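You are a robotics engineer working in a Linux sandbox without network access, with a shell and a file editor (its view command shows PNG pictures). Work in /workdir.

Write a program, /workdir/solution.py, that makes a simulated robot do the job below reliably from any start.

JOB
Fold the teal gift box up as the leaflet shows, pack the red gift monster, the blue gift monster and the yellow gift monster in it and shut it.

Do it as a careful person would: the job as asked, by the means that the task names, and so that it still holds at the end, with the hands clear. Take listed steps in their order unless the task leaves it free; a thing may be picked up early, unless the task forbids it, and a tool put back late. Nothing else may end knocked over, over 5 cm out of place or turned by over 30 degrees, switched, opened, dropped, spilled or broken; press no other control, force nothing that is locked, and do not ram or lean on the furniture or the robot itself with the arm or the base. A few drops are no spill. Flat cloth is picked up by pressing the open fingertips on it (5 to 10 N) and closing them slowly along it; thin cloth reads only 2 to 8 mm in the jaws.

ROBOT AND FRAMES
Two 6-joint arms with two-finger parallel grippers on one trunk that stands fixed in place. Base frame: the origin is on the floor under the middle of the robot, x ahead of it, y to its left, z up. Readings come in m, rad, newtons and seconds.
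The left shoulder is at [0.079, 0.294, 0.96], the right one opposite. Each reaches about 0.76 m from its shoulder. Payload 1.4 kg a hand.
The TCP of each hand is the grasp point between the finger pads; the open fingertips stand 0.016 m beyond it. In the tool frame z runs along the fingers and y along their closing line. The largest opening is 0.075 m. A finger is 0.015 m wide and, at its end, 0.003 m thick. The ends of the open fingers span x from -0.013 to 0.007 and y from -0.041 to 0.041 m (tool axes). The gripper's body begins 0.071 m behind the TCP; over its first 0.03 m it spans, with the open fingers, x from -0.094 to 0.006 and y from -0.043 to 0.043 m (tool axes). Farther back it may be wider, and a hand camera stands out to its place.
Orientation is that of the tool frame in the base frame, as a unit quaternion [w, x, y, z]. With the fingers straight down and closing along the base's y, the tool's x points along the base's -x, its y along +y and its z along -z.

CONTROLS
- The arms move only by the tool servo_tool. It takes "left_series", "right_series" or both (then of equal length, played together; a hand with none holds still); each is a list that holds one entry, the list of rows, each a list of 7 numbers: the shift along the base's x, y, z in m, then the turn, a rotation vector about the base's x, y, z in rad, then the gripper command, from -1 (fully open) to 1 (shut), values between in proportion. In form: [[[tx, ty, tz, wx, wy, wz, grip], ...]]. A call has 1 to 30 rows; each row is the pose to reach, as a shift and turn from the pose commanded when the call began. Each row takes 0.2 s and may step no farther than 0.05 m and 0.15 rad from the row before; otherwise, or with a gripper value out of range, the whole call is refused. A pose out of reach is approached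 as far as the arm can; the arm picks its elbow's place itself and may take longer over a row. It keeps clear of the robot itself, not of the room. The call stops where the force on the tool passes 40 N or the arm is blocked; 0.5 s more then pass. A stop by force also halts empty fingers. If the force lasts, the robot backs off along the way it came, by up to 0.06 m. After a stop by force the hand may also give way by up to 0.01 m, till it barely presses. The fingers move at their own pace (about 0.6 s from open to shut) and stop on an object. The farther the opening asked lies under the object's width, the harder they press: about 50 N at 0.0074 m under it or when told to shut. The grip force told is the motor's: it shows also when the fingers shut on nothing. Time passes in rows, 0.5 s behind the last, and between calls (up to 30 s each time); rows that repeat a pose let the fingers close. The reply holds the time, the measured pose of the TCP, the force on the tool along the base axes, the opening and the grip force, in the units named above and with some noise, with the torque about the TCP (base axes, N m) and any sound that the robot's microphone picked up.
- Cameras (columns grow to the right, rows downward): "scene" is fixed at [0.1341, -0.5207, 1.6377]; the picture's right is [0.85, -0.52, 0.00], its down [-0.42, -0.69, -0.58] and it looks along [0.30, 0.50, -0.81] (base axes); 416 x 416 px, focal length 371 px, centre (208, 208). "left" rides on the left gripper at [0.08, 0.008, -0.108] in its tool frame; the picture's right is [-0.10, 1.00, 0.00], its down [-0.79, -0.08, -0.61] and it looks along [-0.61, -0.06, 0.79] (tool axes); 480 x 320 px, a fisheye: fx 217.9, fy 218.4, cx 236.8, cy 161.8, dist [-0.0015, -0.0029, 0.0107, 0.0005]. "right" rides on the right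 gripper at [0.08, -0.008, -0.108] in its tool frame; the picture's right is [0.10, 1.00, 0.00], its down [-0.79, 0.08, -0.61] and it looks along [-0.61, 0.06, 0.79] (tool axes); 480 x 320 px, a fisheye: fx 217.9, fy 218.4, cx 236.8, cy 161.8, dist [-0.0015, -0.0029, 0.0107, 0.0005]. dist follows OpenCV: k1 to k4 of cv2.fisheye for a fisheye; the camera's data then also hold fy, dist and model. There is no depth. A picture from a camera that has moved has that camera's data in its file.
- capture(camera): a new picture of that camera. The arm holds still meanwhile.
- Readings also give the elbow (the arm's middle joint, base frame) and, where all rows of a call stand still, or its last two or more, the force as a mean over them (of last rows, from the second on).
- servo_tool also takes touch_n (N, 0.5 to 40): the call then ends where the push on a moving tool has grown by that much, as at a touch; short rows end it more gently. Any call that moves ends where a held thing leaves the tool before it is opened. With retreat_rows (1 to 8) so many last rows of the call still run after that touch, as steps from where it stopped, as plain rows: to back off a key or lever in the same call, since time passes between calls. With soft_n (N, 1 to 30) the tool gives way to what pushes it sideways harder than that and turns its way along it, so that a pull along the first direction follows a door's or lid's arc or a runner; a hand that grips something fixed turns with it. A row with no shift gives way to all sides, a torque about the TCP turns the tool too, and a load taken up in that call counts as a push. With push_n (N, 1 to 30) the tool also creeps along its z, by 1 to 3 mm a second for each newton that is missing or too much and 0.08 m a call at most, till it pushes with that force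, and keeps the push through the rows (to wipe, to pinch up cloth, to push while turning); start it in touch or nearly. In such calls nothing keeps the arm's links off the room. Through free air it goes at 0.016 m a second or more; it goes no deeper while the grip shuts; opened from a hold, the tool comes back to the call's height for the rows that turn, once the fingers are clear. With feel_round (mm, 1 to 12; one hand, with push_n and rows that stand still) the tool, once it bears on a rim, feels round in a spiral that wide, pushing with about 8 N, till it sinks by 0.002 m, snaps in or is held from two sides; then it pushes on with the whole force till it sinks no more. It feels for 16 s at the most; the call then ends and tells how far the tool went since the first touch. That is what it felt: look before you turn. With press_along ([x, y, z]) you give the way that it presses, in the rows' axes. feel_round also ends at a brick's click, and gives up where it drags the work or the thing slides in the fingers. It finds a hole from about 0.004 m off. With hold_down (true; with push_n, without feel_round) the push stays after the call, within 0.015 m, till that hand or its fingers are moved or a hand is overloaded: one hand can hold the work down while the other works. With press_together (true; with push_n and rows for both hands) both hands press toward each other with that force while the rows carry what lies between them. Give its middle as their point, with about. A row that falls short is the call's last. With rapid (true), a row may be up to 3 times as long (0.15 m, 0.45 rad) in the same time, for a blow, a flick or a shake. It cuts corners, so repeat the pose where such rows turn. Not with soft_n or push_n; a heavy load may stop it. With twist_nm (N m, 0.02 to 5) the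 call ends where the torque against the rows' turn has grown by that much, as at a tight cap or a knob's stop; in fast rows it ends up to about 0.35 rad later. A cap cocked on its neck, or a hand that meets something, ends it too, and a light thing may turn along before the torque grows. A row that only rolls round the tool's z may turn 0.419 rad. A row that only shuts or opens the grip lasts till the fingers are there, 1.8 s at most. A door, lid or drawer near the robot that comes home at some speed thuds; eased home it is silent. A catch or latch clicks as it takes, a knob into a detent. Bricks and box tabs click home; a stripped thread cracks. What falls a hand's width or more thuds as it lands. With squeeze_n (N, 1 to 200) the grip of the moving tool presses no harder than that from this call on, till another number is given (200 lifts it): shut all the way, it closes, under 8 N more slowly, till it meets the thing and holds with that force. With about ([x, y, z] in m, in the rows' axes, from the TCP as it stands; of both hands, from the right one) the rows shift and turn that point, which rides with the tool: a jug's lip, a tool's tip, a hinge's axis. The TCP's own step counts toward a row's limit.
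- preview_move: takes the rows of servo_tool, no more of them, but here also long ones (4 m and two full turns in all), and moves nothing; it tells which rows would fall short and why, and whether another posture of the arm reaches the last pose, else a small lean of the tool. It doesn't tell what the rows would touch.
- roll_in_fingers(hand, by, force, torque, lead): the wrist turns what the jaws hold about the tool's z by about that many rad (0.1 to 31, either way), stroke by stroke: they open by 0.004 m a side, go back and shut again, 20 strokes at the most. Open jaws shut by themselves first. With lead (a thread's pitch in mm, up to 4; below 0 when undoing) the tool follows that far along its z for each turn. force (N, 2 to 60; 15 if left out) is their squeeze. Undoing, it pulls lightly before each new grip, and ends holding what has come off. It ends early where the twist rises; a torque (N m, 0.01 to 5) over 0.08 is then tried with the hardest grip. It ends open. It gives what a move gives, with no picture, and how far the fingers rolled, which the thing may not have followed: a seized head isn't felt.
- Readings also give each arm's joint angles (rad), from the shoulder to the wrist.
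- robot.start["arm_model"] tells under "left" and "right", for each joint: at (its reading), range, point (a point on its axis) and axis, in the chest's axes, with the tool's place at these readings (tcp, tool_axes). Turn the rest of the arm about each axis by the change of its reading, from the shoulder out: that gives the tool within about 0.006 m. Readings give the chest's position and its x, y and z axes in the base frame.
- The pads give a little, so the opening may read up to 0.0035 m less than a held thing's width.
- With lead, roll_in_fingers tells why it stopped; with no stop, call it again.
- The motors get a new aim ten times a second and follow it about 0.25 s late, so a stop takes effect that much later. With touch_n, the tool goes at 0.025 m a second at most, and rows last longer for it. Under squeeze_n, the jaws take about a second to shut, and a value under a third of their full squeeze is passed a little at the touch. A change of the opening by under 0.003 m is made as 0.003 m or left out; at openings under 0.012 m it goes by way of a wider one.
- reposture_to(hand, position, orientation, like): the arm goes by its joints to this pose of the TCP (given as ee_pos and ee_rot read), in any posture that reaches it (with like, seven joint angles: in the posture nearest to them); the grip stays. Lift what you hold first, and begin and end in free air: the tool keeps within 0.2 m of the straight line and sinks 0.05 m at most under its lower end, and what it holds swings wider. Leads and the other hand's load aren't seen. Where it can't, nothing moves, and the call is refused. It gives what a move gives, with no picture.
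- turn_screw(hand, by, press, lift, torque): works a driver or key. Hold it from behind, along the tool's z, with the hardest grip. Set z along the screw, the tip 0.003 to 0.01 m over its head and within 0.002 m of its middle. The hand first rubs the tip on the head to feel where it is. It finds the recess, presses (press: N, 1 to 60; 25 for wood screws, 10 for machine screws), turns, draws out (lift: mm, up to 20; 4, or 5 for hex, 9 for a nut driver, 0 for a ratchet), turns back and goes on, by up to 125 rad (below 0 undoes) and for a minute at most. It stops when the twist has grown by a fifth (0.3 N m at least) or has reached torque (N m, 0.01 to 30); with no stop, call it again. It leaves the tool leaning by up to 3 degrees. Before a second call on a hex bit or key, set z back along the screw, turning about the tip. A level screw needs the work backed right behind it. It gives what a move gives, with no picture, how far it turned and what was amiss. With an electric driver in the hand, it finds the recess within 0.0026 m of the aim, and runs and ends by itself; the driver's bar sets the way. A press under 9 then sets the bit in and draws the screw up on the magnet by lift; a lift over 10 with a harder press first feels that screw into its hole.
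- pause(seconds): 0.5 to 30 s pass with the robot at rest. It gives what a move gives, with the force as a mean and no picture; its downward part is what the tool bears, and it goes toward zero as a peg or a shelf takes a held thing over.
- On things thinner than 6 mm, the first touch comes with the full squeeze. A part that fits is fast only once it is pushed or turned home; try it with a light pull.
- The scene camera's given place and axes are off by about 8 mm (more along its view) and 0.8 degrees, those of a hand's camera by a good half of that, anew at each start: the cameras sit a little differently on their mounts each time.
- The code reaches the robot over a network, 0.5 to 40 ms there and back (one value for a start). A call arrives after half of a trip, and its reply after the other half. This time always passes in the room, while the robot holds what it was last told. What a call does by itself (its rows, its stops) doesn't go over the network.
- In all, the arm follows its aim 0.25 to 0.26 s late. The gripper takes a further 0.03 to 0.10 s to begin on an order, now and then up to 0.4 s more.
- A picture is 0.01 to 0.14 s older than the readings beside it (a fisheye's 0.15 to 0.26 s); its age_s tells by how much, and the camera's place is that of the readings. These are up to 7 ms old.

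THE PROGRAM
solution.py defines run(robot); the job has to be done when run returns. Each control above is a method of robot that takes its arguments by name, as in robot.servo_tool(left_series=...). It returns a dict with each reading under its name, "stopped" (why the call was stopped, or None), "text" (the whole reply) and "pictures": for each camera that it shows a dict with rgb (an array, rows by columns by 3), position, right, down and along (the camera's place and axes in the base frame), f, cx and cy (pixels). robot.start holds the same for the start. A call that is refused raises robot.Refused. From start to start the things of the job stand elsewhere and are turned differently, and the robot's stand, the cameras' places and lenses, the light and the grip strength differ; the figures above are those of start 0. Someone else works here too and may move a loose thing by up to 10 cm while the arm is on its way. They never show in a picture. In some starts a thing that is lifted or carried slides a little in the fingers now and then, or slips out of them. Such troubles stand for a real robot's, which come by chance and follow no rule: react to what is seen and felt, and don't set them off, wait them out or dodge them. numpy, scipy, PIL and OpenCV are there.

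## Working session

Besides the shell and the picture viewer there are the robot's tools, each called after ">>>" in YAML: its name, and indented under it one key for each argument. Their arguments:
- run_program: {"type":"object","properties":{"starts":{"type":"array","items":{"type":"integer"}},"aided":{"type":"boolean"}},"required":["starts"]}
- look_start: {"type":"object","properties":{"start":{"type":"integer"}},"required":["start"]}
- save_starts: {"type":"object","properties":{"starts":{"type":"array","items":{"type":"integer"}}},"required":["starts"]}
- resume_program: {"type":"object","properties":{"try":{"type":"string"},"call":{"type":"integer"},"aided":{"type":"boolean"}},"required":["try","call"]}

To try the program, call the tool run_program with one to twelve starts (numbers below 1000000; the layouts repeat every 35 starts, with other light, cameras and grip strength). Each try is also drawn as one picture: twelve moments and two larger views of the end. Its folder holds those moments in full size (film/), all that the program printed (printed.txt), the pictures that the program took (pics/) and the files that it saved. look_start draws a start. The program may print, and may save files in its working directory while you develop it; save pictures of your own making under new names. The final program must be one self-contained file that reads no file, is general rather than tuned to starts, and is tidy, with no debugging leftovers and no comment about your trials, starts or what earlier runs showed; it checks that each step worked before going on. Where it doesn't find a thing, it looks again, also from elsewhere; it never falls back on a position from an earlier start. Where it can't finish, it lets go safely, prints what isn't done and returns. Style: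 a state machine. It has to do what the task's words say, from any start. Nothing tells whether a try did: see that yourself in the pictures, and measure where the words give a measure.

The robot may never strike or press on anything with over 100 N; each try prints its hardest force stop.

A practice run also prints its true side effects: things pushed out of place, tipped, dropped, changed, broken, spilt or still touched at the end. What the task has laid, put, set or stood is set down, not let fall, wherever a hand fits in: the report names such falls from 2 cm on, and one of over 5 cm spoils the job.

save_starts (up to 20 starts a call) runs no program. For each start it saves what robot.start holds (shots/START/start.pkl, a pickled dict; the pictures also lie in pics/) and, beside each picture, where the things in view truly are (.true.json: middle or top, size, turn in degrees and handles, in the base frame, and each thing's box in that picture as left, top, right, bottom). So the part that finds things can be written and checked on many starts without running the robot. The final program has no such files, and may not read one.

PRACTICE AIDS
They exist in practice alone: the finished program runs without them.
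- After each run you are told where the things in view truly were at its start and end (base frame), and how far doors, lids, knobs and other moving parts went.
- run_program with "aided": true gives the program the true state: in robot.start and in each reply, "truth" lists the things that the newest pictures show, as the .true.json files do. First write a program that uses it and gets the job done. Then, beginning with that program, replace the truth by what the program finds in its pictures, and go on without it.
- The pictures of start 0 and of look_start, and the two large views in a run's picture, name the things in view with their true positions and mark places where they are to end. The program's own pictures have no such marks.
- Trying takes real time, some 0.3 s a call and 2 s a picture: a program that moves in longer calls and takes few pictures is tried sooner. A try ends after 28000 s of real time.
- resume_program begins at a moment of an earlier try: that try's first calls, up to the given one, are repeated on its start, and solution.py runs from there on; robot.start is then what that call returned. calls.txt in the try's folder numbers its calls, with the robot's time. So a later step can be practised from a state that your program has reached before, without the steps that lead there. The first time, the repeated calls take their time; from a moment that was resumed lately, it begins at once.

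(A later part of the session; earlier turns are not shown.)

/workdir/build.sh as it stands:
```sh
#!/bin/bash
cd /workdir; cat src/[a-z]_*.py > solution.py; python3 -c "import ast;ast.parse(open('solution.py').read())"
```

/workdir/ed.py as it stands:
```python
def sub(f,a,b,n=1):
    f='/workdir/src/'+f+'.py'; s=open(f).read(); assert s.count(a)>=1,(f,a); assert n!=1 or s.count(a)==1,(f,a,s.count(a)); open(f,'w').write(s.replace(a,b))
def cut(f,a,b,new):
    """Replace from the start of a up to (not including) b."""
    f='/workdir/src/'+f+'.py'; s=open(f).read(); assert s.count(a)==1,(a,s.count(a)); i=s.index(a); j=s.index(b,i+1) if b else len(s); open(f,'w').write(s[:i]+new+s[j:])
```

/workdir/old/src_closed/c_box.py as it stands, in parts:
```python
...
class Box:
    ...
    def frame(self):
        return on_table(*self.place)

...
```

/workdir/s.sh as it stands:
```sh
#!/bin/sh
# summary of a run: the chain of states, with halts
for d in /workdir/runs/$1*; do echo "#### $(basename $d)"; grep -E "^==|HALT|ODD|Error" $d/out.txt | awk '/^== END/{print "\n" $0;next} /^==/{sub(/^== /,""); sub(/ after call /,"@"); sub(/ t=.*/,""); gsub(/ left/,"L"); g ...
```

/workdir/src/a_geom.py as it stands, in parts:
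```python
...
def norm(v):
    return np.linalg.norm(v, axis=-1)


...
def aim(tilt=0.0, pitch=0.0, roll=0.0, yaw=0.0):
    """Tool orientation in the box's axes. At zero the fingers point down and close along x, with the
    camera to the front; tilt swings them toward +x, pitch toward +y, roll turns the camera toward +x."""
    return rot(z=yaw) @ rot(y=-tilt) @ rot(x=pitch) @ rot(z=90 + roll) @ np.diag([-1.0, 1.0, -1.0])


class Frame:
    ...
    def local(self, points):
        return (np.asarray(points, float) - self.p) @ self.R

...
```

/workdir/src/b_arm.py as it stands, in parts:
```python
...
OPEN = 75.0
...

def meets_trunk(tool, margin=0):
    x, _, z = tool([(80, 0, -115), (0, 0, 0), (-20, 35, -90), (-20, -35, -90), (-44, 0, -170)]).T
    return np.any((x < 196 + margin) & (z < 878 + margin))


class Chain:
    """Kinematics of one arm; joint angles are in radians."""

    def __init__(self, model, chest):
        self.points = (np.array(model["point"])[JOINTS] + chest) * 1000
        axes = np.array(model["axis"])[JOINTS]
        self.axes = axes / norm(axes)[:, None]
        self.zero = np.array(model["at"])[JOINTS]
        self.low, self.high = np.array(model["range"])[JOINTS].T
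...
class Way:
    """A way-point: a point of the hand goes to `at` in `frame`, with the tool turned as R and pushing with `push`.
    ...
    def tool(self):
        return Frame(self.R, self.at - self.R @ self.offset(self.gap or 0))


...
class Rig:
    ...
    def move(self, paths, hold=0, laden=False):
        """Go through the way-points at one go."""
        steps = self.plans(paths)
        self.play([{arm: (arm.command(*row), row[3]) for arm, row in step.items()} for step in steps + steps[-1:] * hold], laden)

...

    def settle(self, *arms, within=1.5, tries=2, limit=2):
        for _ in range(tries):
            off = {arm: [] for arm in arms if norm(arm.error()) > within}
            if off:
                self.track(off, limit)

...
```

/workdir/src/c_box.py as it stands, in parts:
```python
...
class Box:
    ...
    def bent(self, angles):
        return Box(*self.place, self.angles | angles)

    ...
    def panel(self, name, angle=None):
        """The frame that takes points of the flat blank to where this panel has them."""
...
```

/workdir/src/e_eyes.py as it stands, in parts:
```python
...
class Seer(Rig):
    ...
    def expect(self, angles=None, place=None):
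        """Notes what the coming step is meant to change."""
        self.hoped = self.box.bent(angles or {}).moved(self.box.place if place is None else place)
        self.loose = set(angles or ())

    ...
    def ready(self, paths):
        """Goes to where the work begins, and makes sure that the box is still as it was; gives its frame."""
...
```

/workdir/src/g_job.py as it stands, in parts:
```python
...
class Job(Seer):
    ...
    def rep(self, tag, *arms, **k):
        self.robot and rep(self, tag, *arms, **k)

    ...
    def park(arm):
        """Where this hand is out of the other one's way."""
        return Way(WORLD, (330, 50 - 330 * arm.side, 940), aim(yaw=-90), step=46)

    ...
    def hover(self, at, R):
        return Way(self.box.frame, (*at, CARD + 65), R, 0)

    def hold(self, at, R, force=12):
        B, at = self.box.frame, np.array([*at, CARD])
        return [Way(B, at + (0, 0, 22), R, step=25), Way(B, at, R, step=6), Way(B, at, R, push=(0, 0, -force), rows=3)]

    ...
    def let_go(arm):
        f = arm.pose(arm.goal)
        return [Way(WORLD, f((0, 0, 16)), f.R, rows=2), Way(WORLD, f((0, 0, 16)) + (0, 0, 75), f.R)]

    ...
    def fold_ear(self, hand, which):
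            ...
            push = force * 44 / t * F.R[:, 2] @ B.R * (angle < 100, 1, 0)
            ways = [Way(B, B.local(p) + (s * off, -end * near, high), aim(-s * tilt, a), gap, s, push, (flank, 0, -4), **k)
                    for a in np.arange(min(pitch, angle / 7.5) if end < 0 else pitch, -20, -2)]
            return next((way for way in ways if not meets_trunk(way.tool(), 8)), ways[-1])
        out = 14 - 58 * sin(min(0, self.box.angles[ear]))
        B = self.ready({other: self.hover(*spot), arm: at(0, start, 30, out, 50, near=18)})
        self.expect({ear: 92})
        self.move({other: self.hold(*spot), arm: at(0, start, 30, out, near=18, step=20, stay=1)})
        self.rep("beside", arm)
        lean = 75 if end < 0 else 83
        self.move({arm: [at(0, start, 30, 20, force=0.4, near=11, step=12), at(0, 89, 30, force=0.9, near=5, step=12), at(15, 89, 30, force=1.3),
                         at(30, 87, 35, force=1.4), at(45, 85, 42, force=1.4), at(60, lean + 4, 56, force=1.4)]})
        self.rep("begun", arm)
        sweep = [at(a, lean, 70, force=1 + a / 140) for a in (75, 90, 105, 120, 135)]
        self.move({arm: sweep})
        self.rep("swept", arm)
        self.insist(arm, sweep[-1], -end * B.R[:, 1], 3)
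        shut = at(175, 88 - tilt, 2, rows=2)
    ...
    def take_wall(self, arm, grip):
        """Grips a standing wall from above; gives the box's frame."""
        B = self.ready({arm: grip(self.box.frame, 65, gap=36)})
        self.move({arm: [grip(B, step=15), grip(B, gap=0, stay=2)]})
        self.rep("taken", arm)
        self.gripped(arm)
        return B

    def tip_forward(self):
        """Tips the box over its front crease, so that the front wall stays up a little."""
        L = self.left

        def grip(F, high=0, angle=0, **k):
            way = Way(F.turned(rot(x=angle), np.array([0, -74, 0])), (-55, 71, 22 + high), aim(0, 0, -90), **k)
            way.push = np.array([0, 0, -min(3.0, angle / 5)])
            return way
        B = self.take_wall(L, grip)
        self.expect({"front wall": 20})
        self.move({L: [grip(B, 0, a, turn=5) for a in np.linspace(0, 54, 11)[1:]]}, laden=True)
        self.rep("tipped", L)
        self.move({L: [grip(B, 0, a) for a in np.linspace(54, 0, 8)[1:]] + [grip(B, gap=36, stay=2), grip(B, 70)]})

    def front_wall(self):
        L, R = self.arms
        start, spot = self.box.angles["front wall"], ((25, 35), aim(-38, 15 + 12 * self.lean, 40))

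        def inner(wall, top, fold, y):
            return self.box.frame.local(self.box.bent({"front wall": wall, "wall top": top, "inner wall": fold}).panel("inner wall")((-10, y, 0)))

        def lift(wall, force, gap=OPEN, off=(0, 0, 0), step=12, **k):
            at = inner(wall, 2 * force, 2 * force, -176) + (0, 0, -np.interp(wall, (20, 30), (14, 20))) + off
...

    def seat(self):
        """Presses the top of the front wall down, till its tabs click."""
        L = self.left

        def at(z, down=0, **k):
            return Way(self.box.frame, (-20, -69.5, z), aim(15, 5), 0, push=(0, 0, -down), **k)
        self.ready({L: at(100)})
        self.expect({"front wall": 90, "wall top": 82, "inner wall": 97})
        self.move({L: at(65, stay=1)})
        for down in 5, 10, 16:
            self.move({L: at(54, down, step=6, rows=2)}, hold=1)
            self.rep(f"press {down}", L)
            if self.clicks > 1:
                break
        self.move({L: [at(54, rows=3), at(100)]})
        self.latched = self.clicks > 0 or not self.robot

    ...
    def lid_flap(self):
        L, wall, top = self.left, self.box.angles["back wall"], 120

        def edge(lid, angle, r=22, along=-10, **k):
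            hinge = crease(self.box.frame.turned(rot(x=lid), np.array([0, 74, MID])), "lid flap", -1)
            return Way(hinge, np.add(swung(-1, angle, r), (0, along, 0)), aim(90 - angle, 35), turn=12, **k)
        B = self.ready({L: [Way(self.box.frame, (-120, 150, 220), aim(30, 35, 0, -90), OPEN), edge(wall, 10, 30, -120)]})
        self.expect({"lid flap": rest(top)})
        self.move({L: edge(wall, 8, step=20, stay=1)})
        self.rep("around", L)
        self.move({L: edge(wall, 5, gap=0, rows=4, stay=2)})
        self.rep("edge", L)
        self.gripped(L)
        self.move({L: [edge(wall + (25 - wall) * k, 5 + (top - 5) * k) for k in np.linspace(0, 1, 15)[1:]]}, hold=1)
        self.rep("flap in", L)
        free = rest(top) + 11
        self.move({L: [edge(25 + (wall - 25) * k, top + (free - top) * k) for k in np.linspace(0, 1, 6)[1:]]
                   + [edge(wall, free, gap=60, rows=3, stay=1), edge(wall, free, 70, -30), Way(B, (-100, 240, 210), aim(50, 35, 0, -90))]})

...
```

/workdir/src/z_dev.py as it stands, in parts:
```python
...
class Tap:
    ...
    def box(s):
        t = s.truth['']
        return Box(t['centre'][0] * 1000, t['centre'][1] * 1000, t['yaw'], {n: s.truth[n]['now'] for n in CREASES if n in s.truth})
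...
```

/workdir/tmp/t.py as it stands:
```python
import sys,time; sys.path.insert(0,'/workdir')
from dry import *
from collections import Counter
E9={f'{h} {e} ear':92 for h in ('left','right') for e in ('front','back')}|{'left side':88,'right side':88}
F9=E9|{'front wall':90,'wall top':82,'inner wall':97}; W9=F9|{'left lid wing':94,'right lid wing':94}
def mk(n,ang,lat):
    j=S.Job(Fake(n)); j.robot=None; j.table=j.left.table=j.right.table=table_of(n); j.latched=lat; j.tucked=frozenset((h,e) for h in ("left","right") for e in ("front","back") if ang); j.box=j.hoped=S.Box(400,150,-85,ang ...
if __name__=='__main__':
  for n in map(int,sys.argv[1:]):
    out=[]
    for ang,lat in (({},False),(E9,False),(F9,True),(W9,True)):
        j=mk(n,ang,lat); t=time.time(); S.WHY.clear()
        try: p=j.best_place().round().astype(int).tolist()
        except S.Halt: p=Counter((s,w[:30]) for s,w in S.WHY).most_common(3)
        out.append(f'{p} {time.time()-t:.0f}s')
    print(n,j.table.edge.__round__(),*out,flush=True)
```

```bash
cd /workdir; cat > tmp/e3.py <<'E'
import sys; sys.path.insert(0,'/workdir')
from ed import *
cut('b_arm','def meets_trunk','class Chain','''def meets_trunk(tool, margin=0):
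    """Whether the hand would meet the robot's trunk or a shoulder."""
    x, y, z = tool([(80, 0, -115), (0, 0, 0), (-20, 35, -90), (-20, -35, -90), (-44, 0, -170)]).T
    return np.any((x < 196 + margin) & (z < 878 + margin) | (norm(np.c_[x, abs(y), z] - (80, 303, 960)) < 95))


''')
sub('g_job','Way(self.box.frame, (-120, 150, 220), aim(30, 35, 0, -90), OPEN)','Way(self.box.frame, (-85, 150, 220), aim(30, 28, 0, -90), OPEN)')
sub('b_arm','''    def settle(self, *arms, within=1.5, tries=2, limit=2):
        for _ in range(tries):
''','''    def settle(self, *arms, within=1.5, tries=2, limit=2):
        """Takes out what the hands are off by in free air."""
        for _ in range(tries):
''')
sub('g_job','''        self.rep("beside", arm)
''','''        self.settle(arm, within=7)
        self.rep("beside", arm)
''')
sub('g_job','''        B = self.take_wall(L, grip)
        self.expect({"front wall": 20})''','''        self.move({self.right: self.park(self.right)})
        B = self.take_wall(L, grip)
        self.expect({"front wall": 20})''')
cut('g_job','    def front_wall(self):','    def seat(self):','''    def on_front(self, wall, top=0, fold=0, y=-176):
        """The place on the inner wall, in the box's axes, where the left hand works."""
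        return self.box.frame.local(self.box.bent({"front wall": wall, "wall top": top, "inner wall": fold}).panel("inner wall")((-25, y, 0)))

    def roll_wall(self, holder):
        """Stands the front wall up, first with one finger and then with the other, which goes on to roll its top inward."""
        L, R = self.arms
        start = self.box.angles["front wall"]

        def lift(wall, force, gap=OPEN, off=(0, 0, 0), step=12, **k):
            at = self.on_front(wall, 2 * force, 2 * force) + (0, 0, -np.interp(wall, (20, 30), (14, 20))) + off
            return Way(self.box.frame, at, aim(15, 0, -90), gap, -1, (0, force, 0), step=step, **k)

        def over(wall, top, fold, gap, push=(0, 0), off=(0, 0, 0), step=10, **k):
            total = wall + top + fold
            edge = self.on_front(wall, top, fold) + (0, -5, -11)
            face = self.on_front(wall, top, fold, -166) + (0, np.interp(total, (150, 210), (-2.5, 0)), 0)
            at = edge + (face - edge) * np.clip((total - 85) / 30, 0, 1) + off
            return Way(self.box.frame, at, aim(15, 0, -90), gap, 1, (0, *push), step=step, **k)
        self.ready({R: self.hover(*holder), L: lift(start, 0, off=(0, -7, 80), step=40)})
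        self.move({R: self.hold(*holder), L: lift(start, 0, off=(0, -7, 0), step=15)})
        self.settle(L, within=7)
        self.rep("ready", L, R)
        self.move({L: [lift(start, 0.5, off=(0, 2, 0), stay=1), lift(30, 1), lift(40, 1.1), lift(50, 1.3), lift(60, 1.5), lift(72, 1.7, 60),
                       lift(85, 2, 45), lift(90, 3, 45, stay=1)]})
        self.rep("first", L)
        self.move({L: [lift(70, 1.2, 40), lift(55, 0.5, 40), lift(42, 0, 40, (0, -10, 0)), lift(42, 0, 40, (0, -10, 40), stay=1),
                       over(40, 0, 0, 0, off=(0, -10, 30), stay=1), over(40, 0, 0, 0, off=(0, -10, -3), step=15)]})
        self.rep("second", L)
        self.move({L: [over(41, 0, 0, 0, (0.6, 0), (0, 2, -3), stay=1), over(50, 2, 1, 0, (0.9, 0), (0, 1, -2)), over(60, 3, 2, 0, (1.2, 0)),
                       over(76, 4, 4, 15, (1.7, 0)), over(90, 8, 7, 40, (3.2, -1))]})
        self.rep("upright", L)
        self.move({L: [over(91, 18, 13, 55, (5, -3)), over(91, 36, 12, 70, (4, -3.6)), over(91, 55, 11, 75, (2.8, -4))]})
        self.rep("up", L)
        self.move({L: [over(90, 75, 10, 75, (1.5, -4.5)), over(89, 88, 14, 75, (0.5, -6.3))]})
        self.rep("level", L)
        self.move({L: [over(85, 90, 32, 75, (-0.8, -7.2)), over(78, 90, 52, 65, (-1.5, -6.3)), over(82, 90, 60, 45, (-1, -5), rows=2)]})
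        self.rep("over", L)

    def prop_wall(self, holder):
        """Stands up a front wall that is rolled already with one finger, and brings the other down on its inner wall."""
        L, R = self.arms
        start = self.box.angles["front wall"]

        def prop(wall, force=0, gap=OPEN, pitch=30, off=(0, 0, 0), down=0, **k):
            at = self.box.frame.local(self.box.panel("front wall", wall)((-25, -112, 0))) + off
            return Way(self.box.frame, at, aim(15, pitch, -90), gap, -1, (0, force, -down), **k)
        self.ready({R: self.hover(*holder), L: prop(start, off=(0, -22, 70))})
        self.move({R: self.hold(*holder), L: prop(start, off=(0, -22, 0), step=15)})
        self.rep("ready", L, R)
        self.move({L: [prop(start, off=(0, -8, 0), step=10), prop(70, 2, step=8), prop(90, 5, step=6, stay=1), prop(90, 5, 44, rows=3)]})
        self.rep("propped", L)
        self.move({L: [prop(90, 4, 42, 0, (0, 0, -4), 3, turn=5), prop(90, 2, 42, 0, (0, 0, -18), 5, rows=3)]})
        self.rep("over", L)

    def front_wall(self):
        """The left hand rolls the front wall over the ears and pinches it; the right hand presses its tabs home."""
        L, R = self.arms
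        rolled = self.box.angles["wall top"] + self.box.angles["inner wall"] > 70
        self.expect({"front wall": 90, "wall top": 82, "inner wall": 97})
        (self.prop_wall if rolled else self.roll_wall)(((12, 35), aim(-38, 15 + 12 * self.lean, 40)))

        def pinch(gap, z=5, down=0, y=-70.5, **k):
            return Way(self.box.frame, (-25, y, z), aim(15, 0, -90), gap, push=(0, 0, -down), **k)

        def press(z, down=0, y=-71, **k):
            return Way(self.box.frame, (62, y, z), aim(-38, 2), 0, push=(0, 0, -down), **k)
        for down in 3, 5, 8:
            if self.robot and self.st in (22,) and not rolled: self.move({L: pinch(22, 15, 2, -63, rows=3)}); self.move({L: [pinch(60, 20, rows=3), pinch(60, 80)]}); return self.move({R: self.let_go(R)})  # dev
            self.move({L: [pinch(30, 5, down, -63, rows=3, stay=1), pinch(12, 5, 1, rows=2), pinch(0, rows=2)]}, hold=3)
            self.rep(f"pinched {down}", L)
            if L.opening < 9.3:
                break
        self.clicks = 0
        self.move({R: self.let_go(R) + [press(80, y=10), press(75), press(64, step=8, stay=1)]})
        self.settle(R, within=4)
        self.rep("above", R)
        self.move({R: press(53, 7, step=6, rows=2)}, hold=1)
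        for gap, down in (11, 9), (12, 14), (14, 18):
            self.move({L: pinch(gap, rows=2), R: press(53, down, rows=2)}, hold=2)
            self.rep(f"press {down}", L, R)
            if self.clicks > 1:
                break
        self.move({L: [pinch(40, stay=2), pinch(40, 80)], R: [press(53, 3, rows=3), press(53, rows=2), press(100)]})
        self.latched = self.clicks > 1 or not self.robot

''')
sub('g_job','''        self.ready({L: at(100)})
''','''        self.move({self.right: self.park(self.right)})
        self.ready({L: at(100)})
''')
sub('g_job','self.latched = self.clicks > 0 or not self.robot','self.latched = self.clicks > 1 or not self.robot')
E
python3 tmp/e3.py; sh build.sh; timeout 500 python3 tmp/t.py 4 7 26 18
```

```text
4 185 [413, 130, -83] 2s [413, 130, -83] 1s [340, 125, -90] 1s [400, 55, -10] 2s
7 325 [428, 130, -83] 2s [473, 130, -83] 6s [370, 170, -90] 13s [430, 70, 0] 5s
26 110 [368, 130, -93] 17s [383, 130, -93] 87s [340, 125, -90] 1s [400, 55, -10] 3s
18 190 [428, 205, -73] 4s [398, 175, -73] 6s [310, 200, -80] 25s [385, 115, -10] 3s
```

>>> run_program:
  starts: [22,7,18,26,1,12]
  aided: true

```text
start 22: the program ran to its end; ended at 719 s after 468 calls; force stops 0; side effects: none; picture: runs/082_start22/film.png
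truly, at the start (base frame, m): teal gift box middle [0.342, 0.158, 0.741], turned 10.0 degrees; gift monster middle [0.281, -0.116, 0.76], turned -126.0 degrees; teal gift box inside top [0.342, 0.16, 0.743], turned 10.0 degrees; gift monster middle [0.347, -0.163, 0.759], turned -126.0 degrees; gift monster middle [0.413, -0.209, 0.76], turned -126.0 degrees; teal gift box front wall middle [0.36, 0.061, 0.741], turned to -0.0 degrees (shut 90.0, open 0.0); teal gift box left side middle [0.231, 0.138, 0.741], turned to 0.0 degrees (shut 90.0, open 0.0); teal gift box left front ear middle [0.249, 0.039, 0.741], turned to -0.0 degrees (shut 90.0, open 0.0); teal gift box wall top middle [0.365, 0.033, 0.741], turned to -0.0 degrees (shut 90.0, open 0.0); teal gift box inner wall middle [0.37, 0.007, 0.741], turned to -0.0 degrees (shut 90.0, open 0.0); teal gift box back wall middle [0.325, 0.255, 0.741], turned to -0.0 degrees (shut 90.0, open 0.0); teal gift box left back ear middle [0.213, 0.234, 0.741], turned to 0.0 degrees (shut 90.0, open 0.0); teal gift box right side middle [0.454, 0.178, 0.741], turned to 0.0 degrees (shut 90.0, open 0.0); teal gift box right front ear middle [0.472, 0.08, 0.741], turned to -0.0 degrees (shut 90.0, open 0.0); gift tray middle [0.347, -0.162, 0.745], turned -126.0 degrees; teal gift box right back ear middle [0.436, 0.275, 0.741], turned to 0.0 degrees (shut 90.0, open 0.0)
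truly, at the end (base frame, m): teal gift box middle [0.395, 0.053, 0.741], turned -12.0 degrees; gift monster middle [0.356, 0.096, 0.759], turned -113.0 degrees; teal gift box inside top [0.395, 0.055, 0.743], turned -12.0 degrees; gift monster middle [0.439, 0.064, 0.758], turned -115.0 degrees; gift monster middle [0.353, 0.037, 0.759], turned -113.0 degrees; teal gift box lid flap middle [0.417, 0.155, 0.929], turned to 28.3 degrees (shut 90.0, open 0.0); teal gift box left lid wing middle [0.333, 0.163, 0.846], turned to 94.3 degrees (shut 90.0, open 0.0); teal gift box lid middle [0.418, 0.163, 0.842], turned to 48.7 degrees (shut 90.0, open 0.0); teal gift box right lid wing middle [0.496, 0.127, 0.846], turned to 94.0 degrees (shut 90.0, open 0.0); teal gift box wall top middle [0.379, -0.016, 0.791], turned to 81.8 degrees (shut 90.0, open 0.0); teal gift box front wall middle [0.379, -0.019, 0.766], turned to 89.5 degrees (shut 90.0, open 0.0); teal gift box inner wall middle [0.38, -0.012, 0.767], turned to 97.3 degrees (shut 90.0, open 0.0); teal gift box left back ear middle [0.35, 0.134, 0.765], turned to 92.6 degrees (shut 90.0, open 0.0); teal gift box back wall middle [0.414, 0.144, 0.757], turned to 40.4 degrees (shut 90.0, open 0.0); teal gift box left side middle [0.308, 0.072, 0.766], turned to 91.6 degrees (shut 90.0, open 0.0); gift tray middle [0.334, -0.185, 0.745], turned -117.0 degrees
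truly, parts that move: teal gift box front wall turns from 90 (shut) to 0 (open) degrees: -0 at the start, -0 to 90.6 on the way, 89.5 at the end; teal gift box left side turns from 90 (shut) to 0 (open) degrees: 0 at the start, -2.8 to 160.9 on the way, 91.6 at the end; teal gift box left front ear turns from 90 (shut) to 0 (open) degrees: -0 at the start, -78.1 to 172 on the way, 89.6 at the end; teal gift box wall top turns from 90 (shut) to 0 (open) degrees: -0 at the start, -0 to 97.8 on the way, 81.8 at the end; teal gift box inner wall turns from 90 (shut) to 0 (open) degrees: -0 at the start, -0 to 107.5 on the way, 97.3 at the end; teal gift box back wall turns from 90 (shut) to 0 (open) degrees: -0 at the start, -1.9 to 90.7 on the way, 40.4 at the end; teal gift box left back ear turns from 90 (shut) to 0 (open) degrees: 0 at the start, -78.1 to 172.1 on the way, 92.6 at the end; teal gift box right side turns from 90 (shut) to 0 (open) degrees: 0 at the start, -0.1 to 160.3 on the way, 91.5 at the end

start 7: the program ran to its end; ended at 271 s after 187 calls; force stops 1, the hardest at 40 N; side effects: none; picture: runs/082_start7/film.png
truly, at the start (base frame, m): teal gift box middle [0.507, 0.162, 0.741], turned 2.0 degrees; gift monster middle [0.514, -0.096, 0.76], turned 177.0 degrees; teal gift box inside top [0.507, 0.163, 0.743], turned 2.0 degrees; gift monster middle [0.509, -0.177, 0.759], turned 177.0 degrees; gift monster middle [0.505, -0.257, 0.76], turned 177.0 degrees; teal gift box left front ear middle [0.397, 0.058, 0.741], turned to -0.0 degrees (shut 90.0, open 0.0); teal gift box left side middle [0.393, 0.158, 0.741], turned to 0.0 degrees (shut 90.0, open 0.0); gift tray middle [0.51, -0.176, 0.745], turned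 177.0 degrees; teal gift box left back ear middle [0.39, 0.256, 0.741], turned to 0.0 degrees (shut 90.0, open 0.0); teal gift box front wall middle [0.51, 0.063, 0.741], turned to -0.0 degrees (shut 90.0, open 0.0); teal gift box wall top middle [0.511, 0.035, 0.741], turned to -0.0 degrees (shut 90.0, open 0.0); teal gift box inner wall middle [0.512, 0.008, 0.741], turned to -0.0 degrees (shut 90.0, open 0.0); teal gift box back wall middle [0.503, 0.26, 0.741], turned to -0.0 degrees (shut 90.0, open 0.0); teal gift box left lid wing middle [0.397, 0.353, 0.741], turned to 0.0 degrees (shut 90.0, open 0.0); teal gift box right front ear middle [0.624, 0.066, 0.741], turned to -0.0 degrees (shut 90.0, open 0.0); teal gift box right side middle [0.62, 0.166, 0.741], turned to 0.0 degrees (shut 90.0, open 0.0)
truly, at the end (base frame, m): teal gift box middle [0.445, 0.126, 0.741], turned -87.0 degrees; gift monster middle [0.514, -0.096, 0.76], turned 177.0 degrees; teal gift box inside top [0.447, 0.126, 0.743], turned -87.0 degrees; gift monster middle [0.509, -0.177, 0.759], turned 177.0 degrees; gift monster middle [0.505, -0.257, 0.76], turned 177.0 degrees; teal gift box right side middle [0.45, 0.034, 0.766], turned to 82.7 degrees (shut 90.0, open 0.0); teal gift box left side middle [0.44, 0.216, 0.766], turned to 87.5 degrees (shut 90.0, open 0.0); teal gift box left back ear middle [0.512, 0.192, 0.767], turned to 91.4 degrees (shut 90.0, open 0.0); teal gift box right back ear middle [0.547, 0.031, 0.765], turned to -17.1 degrees (shut 90.0, open 0.0); teal gift box right front ear middle [0.378, 0.059, 0.77], turned to 91.7 degrees (shut 90.0, open 0.0); teal gift box left front ear middle [0.372, 0.183, 0.767], turned to 92.8 degrees (shut 90.0, open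 0.0); teal gift box back wall middle [0.544, 0.131, 0.742], turned to 0.0 degrees (shut 90.0, open 0.0); teal gift box left lid wing middle [0.634, 0.239, 0.742], turned to 0.4 degrees (shut 90.0, open 0.0); gift tray middle [0.51, -0.176, 0.745], turned 177.0 degrees; teal gift box front wall middle [0.346, 0.121, 0.742], turned to 0.1 degrees (shut 90.0, open 0.0); teal gift box right lid wing middle [0.645, 0.033, 0.742], turned to 1.3 degrees (shut 90.0, open 0.0)
truly, parts that move: teal gift box left front ear turns from 90 (shut) to 0 (open) degrees: -0 at the start, -76.2 to 172.1 on the way, 92.8 at the end; teal gift box left side turns from 90 (shut) to 0 (open) degrees: 0 at the start, -1.1 to 160.5 on the way, 87.5 at the end; teal gift box left back ear turns from 90 (shut) to 0 (open) degrees: 0 at the start, -76.2 to 172.1 on the way, 91.4 at the end; teal gift box front wall turns from 90 (shut) to 0 (open) degrees: -0 at the start, -0 to 1 on the way, 0.1 at the end; teal gift box wall top turns from 90 (shut) to 0 (open) degrees: -0 at the start, -0.1 to -0 on the way, -0.1 at the end; teal gift box inner wall turns from 90 (shut) to 0 (open) degrees: -0 at the start, -0 to -0 on the way, -0 at the end; teal gift box back wall turns from 90 (shut) to 0 (open) degrees: -0 at the start, -1.8 to 3.1 on the way, 0 at the end; teal gift box left lid wing turns from 90 (shut) to 0 (open) degrees: 0 at the start, -0.1 to 0.5 on the way, 0.4 at the end

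start 18: the program ran to its end; ended at 260 s after 177 calls; force stops 0; side effects: none; picture: runs/082_start18/film.png
truly, at the start (base frame, m): teal gift box middle [0.415, 0.254, 0.741], turned -105.0 degrees; gift monster middle [0.424, -0.103, 0.76], turned -51.0 degrees; teal gift box inside top [0.416, 0.253, 0.743], turned -105.0 degrees; gift monster middle [0.487, -0.052, 0.759], turned -51.0 degrees; gift monster middle [0.549, -0.002, 0.76], turned -51.0 degrees; teal gift box front wall middle [0.319, 0.279, 0.741], turned to -0.0 degrees (shut 90.0, open 0.0); teal gift box right front ear middle [0.289, 0.17, 0.741], turned to -0.0 degrees (shut 90.0, open 0.0); teal gift box wall top middle [0.292, 0.286, 0.741], turned to -0.0 degrees (shut 90.0, open 0.0); teal gift box inner wall middle [0.266, 0.293, 0.741], turned to 0.0 degrees (shut 90.0, open 0.0); teal gift box right side middle [0.385, 0.144, 0.741], turned to 0.0 degrees (shut 90.0, open 0.0); teal gift box left front ear middle [0.347, 0.389, 0.741], turned to -0.0 degrees (shut 90.0, open 0.0); teal gift box left side middle [0.444, 0.363, 0.741], turned to 0.0 degrees (shut 90.0, open 0.0); teal gift box back wall middle [0.51, 0.228, 0.741], turned to -0.0 degrees (shut 90.0, open 0.0); teal gift box right back ear middle [0.48, 0.119, 0.741], turned to 0.0 degrees (shut 90.0, open 0.0); teal gift box left back ear middle [0.539, 0.338, 0.741], turned to 0.0 degrees (shut 90.0, open 0.0); orange jumper middle [0.613, -0.337, 0.769], its own corners (two of the hem, then the upper outer ends) [[0.719, -0.344, 0.744], [0.515, -0.407, 0.743], [0.559, -0.348, 0.743], [0.61, -0.286, 0.743]], the middle of its top edge [0.644, -0.391, 0.741], 17% lying open
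truly, at the end (base frame, m): teal gift box middle [0.422, 0.153, 0.741], turned -63.0 degrees; gift monster middle [0.424, -0.104, 0.76], turned -51.0 degrees; teal gift box inside top [0.423, 0.154, 0.743], turned -63.0 degrees; gift monster middle [0.487, -0.053, 0.759], turned -51.0 degrees; gift monster middle [0.549, -0.002, 0.76], turned -51.0 degrees; teal gift box right side middle [0.463, 0.073, 0.766], turned to 87.9 degrees (shut 90.0, open 0.0); teal gift box right front ear middle [0.388, 0.068, 0.767], turned to 93.2 degrees (shut 90.0, open 0.0); teal gift box left back ear middle [0.455, 0.243, 0.769], turned to 91.0 degrees (shut 90.0, open 0.0); teal gift box right back ear middle [0.548, 0.121, 0.766], turned to 8.7 degrees (shut 90.0, open 0.0); teal gift box left side middle [0.38, 0.235, 0.766], turned to 82.2 degrees (shut 90.0, open 0.0); gift tray middle [0.486, -0.053, 0.745], turned -51.0 degrees; teal gift box left lid wing middle [0.549, 0.334, 0.742], turned to 0.2 degrees (shut 90.0, open 0.0); teal gift box back wall middle [0.51, 0.198, 0.742], turned to 0.0 degrees (shut 90.0, open 0.0); teal gift box front wall middle [0.334, 0.108, 0.742], turned to 0.4 degrees (shut 90.0, open 0.0); teal gift box lid middle [0.593, 0.241, 0.742], turned to -0.0 degrees (shut 90.0, open 0.0); teal gift box wall top middle [0.309, 0.095, 0.742], turned to 0.3 degrees (shut 90.0, open 0.0)
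truly, parts that move: teal gift box front wall turns from 90 (shut) to 0 (open) degrees: -0 at the start, -0 to 1.3 on the way, 0.4 at the end; teal gift box right front ear turns from 90 (shut) to 0 (open) degrees: -0 at the start, -69.1 to 172 on the way, 93.2 at the end; teal gift box wall top turns from 90 (shut) to 0 (open) degrees: -0 at the start, -0 to 0.3 on the way, 0.3 at the end; teal gift box inner wall turns from 90 (shut) to 0 (open) degrees: 0 at the start, 0 to 0 on the way, 0 at the end; teal gift box right side turns from 90 (shut) to 0 (open) degrees: 0 at the start, -0.1 to 158.8 on the way, 87.9 at the end; teal gift box left front ear turns from 90 (shut) to 0 (open) degrees: -0 at the start, -78.8 to 172 on the way, 93.1 at the end; teal gift box left side turns from 90 (shut) to 0 (open) degrees: 0 at the start, -3.3 to 161.3 on the way, 82.2 at the end; teal gift box back wall turns from 90 (shut) to 0 (open) degrees: -0 at the start, -1.9 to 3.5 on the way, 0 at the end

start 26: the program ran to its end; ended at 340 s after 204 calls; force stops 1, the hardest at 41 N; side effects: none; picture: runs/082_start26/film.png
truly, at the start (base frame, m): teal gift box middle [0.387, 0.177, 0.741], turned 72.0 degrees; gift monster middle [0.319, -0.275, 0.76], turned 27.0 degrees; teal gift box inside top [0.386, 0.177, 0.743], turned 72.0 degrees; gift monster middle [0.283, -0.203, 0.759], turned 27.0 degrees; gift monster middle [0.246, -0.132, 0.76], turned 27.0 degrees; teal gift box left back ear middle [0.258, 0.1, 0.741], turned to 0.0 degrees (shut 90.0, open 0.0); teal gift box left side middle [0.351, 0.069, 0.741], turned to 0.0 degrees (shut 90.0, open 0.0); gift tray middle [0.283, -0.204, 0.745], turned 27.0 degrees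; teal gift box left lid wing middle [0.169, 0.141, 0.741], turned to 0.0 degrees (shut 90.0, open 0.0); teal gift box back wall middle [0.294, 0.208, 0.741], turned to -0.0 degrees (shut 90.0, open 0.0); teal gift box left front ear middle [0.446, 0.037, 0.741], turned to -0.0 degrees (shut 90.0, open 0.0); teal gift box lid middle [0.205, 0.238, 0.741], turned to -0.0 degrees (shut 90.0, open 0.0); teal gift box front wall middle [0.481, 0.145, 0.741], turned to -0.0 degrees (shut 90.0, open 0.0); teal gift box wall top middle [0.507, 0.137, 0.741], turned to -0.0 degrees (shut 90.0, open 0.0); teal gift box lid flap middle [0.121, 0.266, 0.741], turned to -0.0 degrees (shut 90.0, open 0.0); teal gift box right back ear middle [0.33, 0.315, 0.741], turned to 0.0 degrees (shut 90.0, open 0.0)
truly, at the end (base frame, m): teal gift box middle [0.414, 0.083, 0.742], turned -42.0 degrees; gift monster middle [0.319, -0.275, 0.76], turned 27.0 degrees; teal gift box inside top [0.415, 0.084, 0.743], turned -42.0 degrees; gift monster middle [0.283, -0.203, 0.759], turned 27.0 degrees; gift monster middle [0.246, -0.132, 0.76], turned 27.0 degrees; teal gift box left back ear middle [0.412, 0.179, 0.77], turned to 91.0 degrees (shut 90.0, open 0.0); teal gift box wall top middle [0.328, -0.011, 0.742], turned to 1.1 degrees (shut 90.0, open 0.0); teal gift box inner wall middle [0.31, -0.031, 0.743], turned to 1.0 degrees (shut 90.0, open 0.0); teal gift box front wall middle [0.347, 0.01, 0.742], turned to 0.2 degrees (shut 90.0, open 0.0); teal gift box right front ear middle [0.451, -0.052, 0.765], turned to -81.7 degrees (shut 90.0, open 0.0); teal gift box left side middle [0.344, 0.146, 0.766], turned to 80.0 degrees (shut 90.0, open 0.0); teal gift box left front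 ear middle [0.32, 0.075, 0.771], turned to 93.9 degrees (shut 90.0, open 0.0); teal gift box right side middle [0.48, 0.023, 0.766], turned to 88.4 degrees (shut 90.0, open 0.0); teal gift box left lid wing middle [0.468, 0.297, 0.742], turned to 0.0 degrees (shut 90.0, open 0.0); teal gift box back wall middle [0.48, 0.156, 0.742], turned to -0.0 degrees (shut 90.0, open 0.0); gift tray middle [0.283, -0.204, 0.745], turned 27.0 degrees
truly, parts that move: teal gift box left back ear turns from 90 (shut) to 0 (open) degrees: 0 at the start, -29.8 to 172 on the way, 91 at the end; teal gift box left side turns from 90 (shut) to 0 (open) degrees: 0 at the start, -2.8 to 146.9 on the way, 80 at the end; teal gift box left lid wing turns from 90 (shut) to 0 (open) degrees: 0 at the start, 0 to 0.1 on the way, 0 at the end; teal gift box back wall turns from 90 (shut) to 0 (open) degrees: -0 at the start, -1.8 to 3.4 on the way, -0 at the end; teal gift box left front ear turns from 90 (shut) to 0 (open) degrees: -0 at the start, -29.9 to 172 on the way, 93.9 at the end; teal gift box lid turns from 90 (shut) to 0 (open) degrees: -0 at the start, -0.1 to 0.1 on the way, 0 at the end; teal gift box front wall turns from 90 (shut) to 0 (open) degrees: -0 at the start, -0.1 to 2.4 on the way, 0.2 at the end; teal gift box wall top turns from 90 (shut) to 0 (open) degrees: -0 at the start, -0.1 to 1.5 on the way, 1.1 at the end

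start 1: the program ran to its end; ended at 390 s after 213 calls; force stops 0; side effects: none; picture: runs/082_start1/film.png
truly, at the start (base frame, m): teal gift box middle [0.364, 0.164, 0.741], turned -69.0 degrees; gift monster middle [0.279, -0.218, 0.76], turned -54.0 degrees; teal gift box inside top [0.366, 0.165, 0.743], turned -69.0 degrees; gift monster middle [0.345, -0.17, 0.759], turned -54.0 degrees; gift monster middle [0.409, -0.123, 0.76], turned -54.0 degrees; teal gift box left side middle [0.323, 0.27, 0.741], turned to 0.0 degrees (shut 90.0, open 0.0); teal gift box front wall middle [0.272, 0.128, 0.741], turned to -0.0 degrees (shut 90.0, open 0.0); teal gift box back wall middle [0.456, 0.2, 0.741], turned to -0.0 degrees (shut 90.0, open 0.0); teal gift box left back ear middle [0.414, 0.306, 0.741], turned to 0.0 degrees (shut 90.0, open 0.0); teal gift box left front ear middle [0.23, 0.233, 0.741], turned to -0.0 degrees (shut 90.0, open 0.0); teal gift box wall top middle [0.246, 0.118, 0.741], turned to -0.0 degrees (shut 90.0, open 0.0); teal gift box right side middle [0.406, 0.058, 0.741], turned to 0.0 degrees (shut 90.0, open 0.0); teal gift box inner wall middle [0.221, 0.108, 0.741], turned to -0.0 degrees (shut 90.0, open 0.0); gift tray middle [0.344, -0.171, 0.745], turned -54.0 degrees; teal gift box right back ear middle [0.497, 0.094, 0.741], turned to 0.0 degrees (shut 90.0, open 0.0); teal gift box right front ear middle [0.313, 0.022, 0.741], turned to -0.0 degrees (shut 90.0, open 0.0)
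truly, at the end (base frame, m): teal gift box middle [0.424, 0.22, 0.742], turned -91.0 degrees; gift monster middle [0.279, -0.218, 0.76], turned -54.0 degrees; teal gift box inside top [0.426, 0.22, 0.743], turned -91.0 degrees; gift monster middle [0.345, -0.17, 0.759], turned -54.0 degrees; gift monster middle [0.409, -0.123, 0.76], turned -54.0 degrees; teal gift box left front ear middle [0.352, 0.283, 0.768], turned to 85.6 degrees (shut 90.0, open 0.0); teal gift box inner wall middle [0.339, 0.221, 0.794], turned to 60.9 degrees (shut 90.0, open 0.0); teal gift box left side middle [0.425, 0.311, 0.766], turned to 85.2 degrees (shut 90.0, open 0.0); teal gift box right front ear middle [0.35, 0.159, 0.768], turned to 85.9 degrees (shut 90.0, open 0.0); teal gift box wall top middle [0.317, 0.222, 0.781], turned to 47.2 degrees (shut 90.0, open 0.0); teal gift box right side middle [0.423, 0.129, 0.766], turned to 85.4 degrees (shut 90.0, open 0.0); teal gift box front wall middle [0.333, 0.221, 0.76], turned to 47.3 degrees (shut 90.0, open 0.0); teal gift box left back ear middle [0.495, 0.283, 0.768], turned to 90.2 degrees (shut 90.0, open 0.0); teal gift box right back ear middle [0.493, 0.155, 0.768], turned to 91.2 degrees (shut 90.0, open 0.0); teal gift box back wall middle [0.523, 0.218, 0.742], turned to -0.3 degrees (shut 90.0, open 0.0); gift tray middle [0.344, -0.171, 0.745], turned -54.0 degrees
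truly, parts that move: teal gift box left side turns from 90 (shut) to 0 (open) degrees: 0 at the start, -1.3 to 160.4 on the way, 85.2 at the end; teal gift box front wall turns from 90 (shut) to 0 (open) degrees: -0 at the start, -0 to 91.2 on the way, 47.3 at the end; teal gift box back wall turns from 90 (shut) to 0 (open) degrees: -0 at the start, -1.8 to 3 on the way, -0.3 at the end; teal gift box left back ear turns from 90 (shut) to 0 (open) degrees: 0 at the start, -75.6 to 172.1 on the way, 90.2 at the end; teal gift box left front ear turns from 90 (shut) to 0 (open) degrees: -0 at the start, -75.6 to 172.1 on the way, 85.6 at the end; teal gift box wall top turns from 90 (shut) to 0 (open) degrees: -0 at the start, -0 to 96.8 on the way, 47.2 at the end; teal gift box right side turns from 90 (shut) to 0 (open) degrees: 0 at the start, -0.1 to 160.6 on the way, 85.4 at the end; teal gift box inner wall turns from 90 (shut) to 0 (open) degrees: -0 at the start, -0 to 111.5 on the way, 60.9 at the end

start 12: the program ran to its end; ended at 544 s after 343 calls; force stops 0; side effects: none; picture: runs/082_start12/film.png
truly, at the start (base frame, m): teal gift box middle [0.449, 0.199, 0.741], turned -65.0 degrees; gift monster middle [0.576, -0.101, 0.76], turned 97.0 degrees; teal gift box inside top [0.45, 0.199, 0.743], turned -65.0 degrees; gift monster middle [0.495, -0.111, 0.759], turned 97.0 degrees; gift monster middle [0.416, -0.121, 0.76], turned 97.0 degrees; teal gift box inner wall middle [0.31, 0.133, 0.741], turned to -0.0 degrees (shut 90.0, open 0.0); teal gift box wall top middle [0.334, 0.145, 0.741], turned to -0.0 degrees (shut 90.0, open 0.0); teal gift box front wall middle [0.36, 0.156, 0.741], turned to -0.0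 degrees (shut 90.0, open 0.0); teal gift box left front ear middle [0.31, 0.259, 0.741], turned to -0.0 degrees (shut 90.0, open 0.0); teal gift box right front ear middle [0.407, 0.053, 0.741], turned to -0.0 degrees (shut 90.0, open 0.0); teal gift box left side middle [0.4, 0.301, 0.741], turned to 0.0 degrees (shut 90.0, open 0.0); teal gift box right side middle [0.497, 0.096, 0.741], turned to 0.0 degrees (shut 90.0, open 0.0); teal gift box back wall middle [0.538, 0.241, 0.741], turned to -0.0 degrees (shut 90.0, open 0.0); teal gift box left back ear middle [0.489, 0.343, 0.741], turned to 0.0 degrees (shut 90.0, open 0.0); teal gift box right back ear middle [0.586, 0.138, 0.741], turned to 0.0 degrees (shut 90.0, open 0.0); gift tray middle [0.496, -0.111, 0.745], turned 97.0 degrees
truly, at the end (base frame, m): teal gift box middle [0.421, 0.044, 0.741], turned -2.0 degrees; gift monster middle [0.381, 0.081, 0.759], turned 168.0 degrees; teal gift box inside top [0.421, 0.046, 0.743], turned -2.0 degrees; gift monster middle [0.456, 0.077, 0.758], turned 165.0 degrees; gift monster middle [0.38, 0.023, 0.759], turned 164.0 degrees; teal gift box lid flap middle [0.43, 0.283, 0.851], turned to 59.8 degrees (shut 90.0, open 0.0); teal gift box left lid wing middle [0.344, 0.219, 0.816], turned to 94.6 degrees (shut 90.0, open 0.0); teal gift box lid middle [0.428, 0.222, 0.798], turned to -0.5 degrees (shut 90.0, open 0.0); teal gift box right lid wing middle [0.51, 0.213, 0.816], turned to 95.2 degrees (shut 90.0, open 0.0); teal gift box wall top middle [0.418, -0.027, 0.791], turned to 84.8 degrees (shut 90.0, open 0.0); teal gift box left side middle [0.332, 0.047, 0.766], turned to 90.4 degrees (shut 90.0, open 0.0); teal gift box inner wall middle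 [0.418, -0.023, 0.767], turned to 94.4 degrees (shut 90.0, open 0.0); teal gift box front wall middle [0.418, -0.03, 0.766], turned to 89.4 degrees (shut 90.0, open 0.0); teal gift box left back ear middle [0.362, 0.117, 0.766], turned to 89.7 degrees (shut 90.0, open 0.0); teal gift box back wall middle [0.425, 0.14, 0.753], turned to 28.9 degrees (shut 90.0, open 0.0); teal gift box right back ear middle [0.484, 0.112, 0.765], turned to 90.8 degrees (shut 90.0, open 0.0)
truly, parts that move: teal gift box inner wall turns from 90 (shut) to 0 (open) degrees: -0 at the start, -0 to 110.3 on the way, 94.4 at the end; teal gift box wall top turns from 90 (shut) to 0 (open) degrees: -0 at the start, -0 to 97.9 on the way, 84.8 at the end; teal gift box front wall turns from 90 (shut) to 0 (open) degrees: -0 at the start, -0 to 90.7 on the way, 89.4 at the end; teal gift box left front ear turns from 90 (shut) to 0 (open) degrees: -0 at the start, -76.3 to 172.1 on the way, 89.6 at the end; teal gift box right front ear turns from 90 (shut) to 0 (open) degrees: -0 at the start, -75.2 to 172 on the way, 89.6 at the end; teal gift box left side turns from 90 (shut) to 0 (open) degrees: 0 at the start, -2.9 to 160.6 on the way, 90.4 at the end; teal gift box right side turns from 90 (shut) to 0 (open) degrees: 0 at the start, -0.1 to 160.3 on the way, 91.5 at the end; teal gift box back wall turns from 90 (shut) to 0 (open) degrees: -0 at the start, -2 to 82.1 on the way, 28.9 at the end
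```

```bash
cd /workdir; ./s.sh 082 1100
```

```text
#### 082_start1
survey@0 push@19 push@28 study@37 push@49 raise_sides@58 press_sideL@81 press_sideR@94 fold_earLf@107 fold_earLb@120 fold_earRf@132 fold_earRb@145 drag@159 tip_forward@168 front_wall@177 [ODD 189 {'right hand out of reach, approached as far as the arm can': 'row 8 (row 8: the a] [HALT 189 the move was cut short (right hand out of reach, approached as far as the arm can] front_wall@197 [ODD 205 {'right hand out of reach, approached as far as the arm can': 'row 8 (row 8: the a] [HALT 205 the move was cut short (right hand out of reach, approached as far as the arm can] [ODD 211 {'heard': 'thud'}] front_wall@213 
== END ('front_wall',) after call 213 t=390.5 real=798 cpu=95 box [424 220 742] -91 t0 FW=47 WT=47 IW=61 LID=2? LS=85 LFE=86 LBE=90 RS=85 RFE=86 RBE=91
#### 082_start12
survey@0 push@19 push@28 study@37 raise_sides@49 press_sideL@72 press_sideR@85 fold_earLf@99 fold_earLb@111 fold_earRf@124 fold_earRb@136 tip_forward@149 front_wall@158 [ODD 173 {'heard': 'click, click'}] drag@177 raise_wingL@186 press_wingL@198 raise_wingR@209 press_wingR@221 drag@232 back_wall@242 lid_flap@251 pack red@260 pack blue@281 [HALT 286 the blue monster is not where it was] pack blue@293 pack yellow@314 [HALT 343 the box cannot be made out] 
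== END ('inspect',) after call 343 t=543.6 real=1149 cpu=46 box [421  44 741] -2 t0 FW=89 WT=85 IW=94 BW=29 LF=60 LS=90 LFE=90? LBE=90 LLW=95 RS=92? RFE=90? RBE=91 RLW=95
#### 082_start18
survey@0 push@19 push@28 study@37 raise_sides@49 press_sideL@72 press_sideR@86 fold_earLf@101 fold_earLb@117 fold_earRf@130 drag@142 fold_earRb@151 fold_earRb@164 fold_earRb@177 
== END ('fold_ear', 'right', 'back') after call 177 t=259.7 real=571 cpu=24 box [422 153 741] -63 t0 LS=82 LFE=93? LBE=91 RS=88 RFE=93 RBE=9
#### 082_start22
survey@0 push@19 push@28 push@37 push@46 study@55 raise_sides@70 press_sideL@93 press_sideR@107 fold_earLf@121 fold_earLb@137 fold_earRf@151 fold_earRb@164 tip_forward@177 front_wall@186 front_wall@202 [ODD 210 {'right hand out of reach, approached as far as the arm can': 'row 5 (row 5: the a] [HALT 210 the move was cut short (right hand out of reach, approached as far as the arm can] [ODD 211 {'left hand out of reach, approached as far as the arm can': 'row 1 (row 1: the ar] seat@218 [ODD 223 {'heard': 'click, click'}] drag@227 raise_wingL@237 press_wingL@249 raise_wingR@260 [HALT 266 the right hand is empty] raise_wingR@272 press_wingR@284 drag@295 back_wall@304 lid_flap@313 pack red@322 pack blue@341 pack yellow@360 shut@379 shut@397 lid_flap@415 [HALT 419 the left hand is empty] drag@425 [HALT 428 the box is not as it was] drag@434 [HALT 437 the box is not as it was] drag@448 [HALT 451 the box is not as it was] drag@458 lid_flap@468 
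== END ('lid_flap',) after call 468 t=718.3 real=1518 cpu=49 box [395  53 741] -12 t0 FW=90 WT=82 IW=97 BW=40 LID=49 LF=28 LS=92 LFE=90? LBE=93 LLW=94 RS=92? RFE=90? RBE=93? RLW=94
#### 082_start26
survey@0 push@19 push@28 push@37 push@46 push@55 study@64 raise_sides@79 press_sideL@102 [ODD 108 stopped in row 2 (left hand): the force on the tool passed its limit at 41 N (the ] [HALT 108 the move was cut short (stopped in row 2 (left hand): the force on the tool passe] press_sideR@116 fold_earLf@130 drag@142 fold_earLf@151 fold_earLb@164 fold_earRf@176 fold_earRf@191 fold_earRf@204 
== END ('fold_ear', 'right', 'front') after call 204 t=340.3 real=676 cpu=54 box [414  83 742] -42 t0 LS=80 LFE=94 LBE=91 RS=88 RFE=-82 RBE=-39?
#### 082_start7
survey@0 push@19 [ODD 23 stopped in row 5 (left hand): the force on the tool passed its limit at 40 N (the r] [HALT 23 the move was cut short (stopped in row 5 (left hand): the force on the tool passed] push@31 push@40 push@49 study@58 raise_sides@70 press_sideL@93 press_sideR@107 fold_earLf@120 fold_earLb@132 fold_earRf@145 fold_earRb@158 [ODD 166 stopped in row 7 (right hand): the held thing left the tool; the commanded pose is] fold_earRb@174 fold_earRb@187 
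== END ('fold_ear', 'right', 'back') after call 187 t=271.4 real=585 cpu=24 box [445 126 741] -87 t0 LS=88 LFE=93 LBE=91 RS=83 RFE=92 RBE=-17
```

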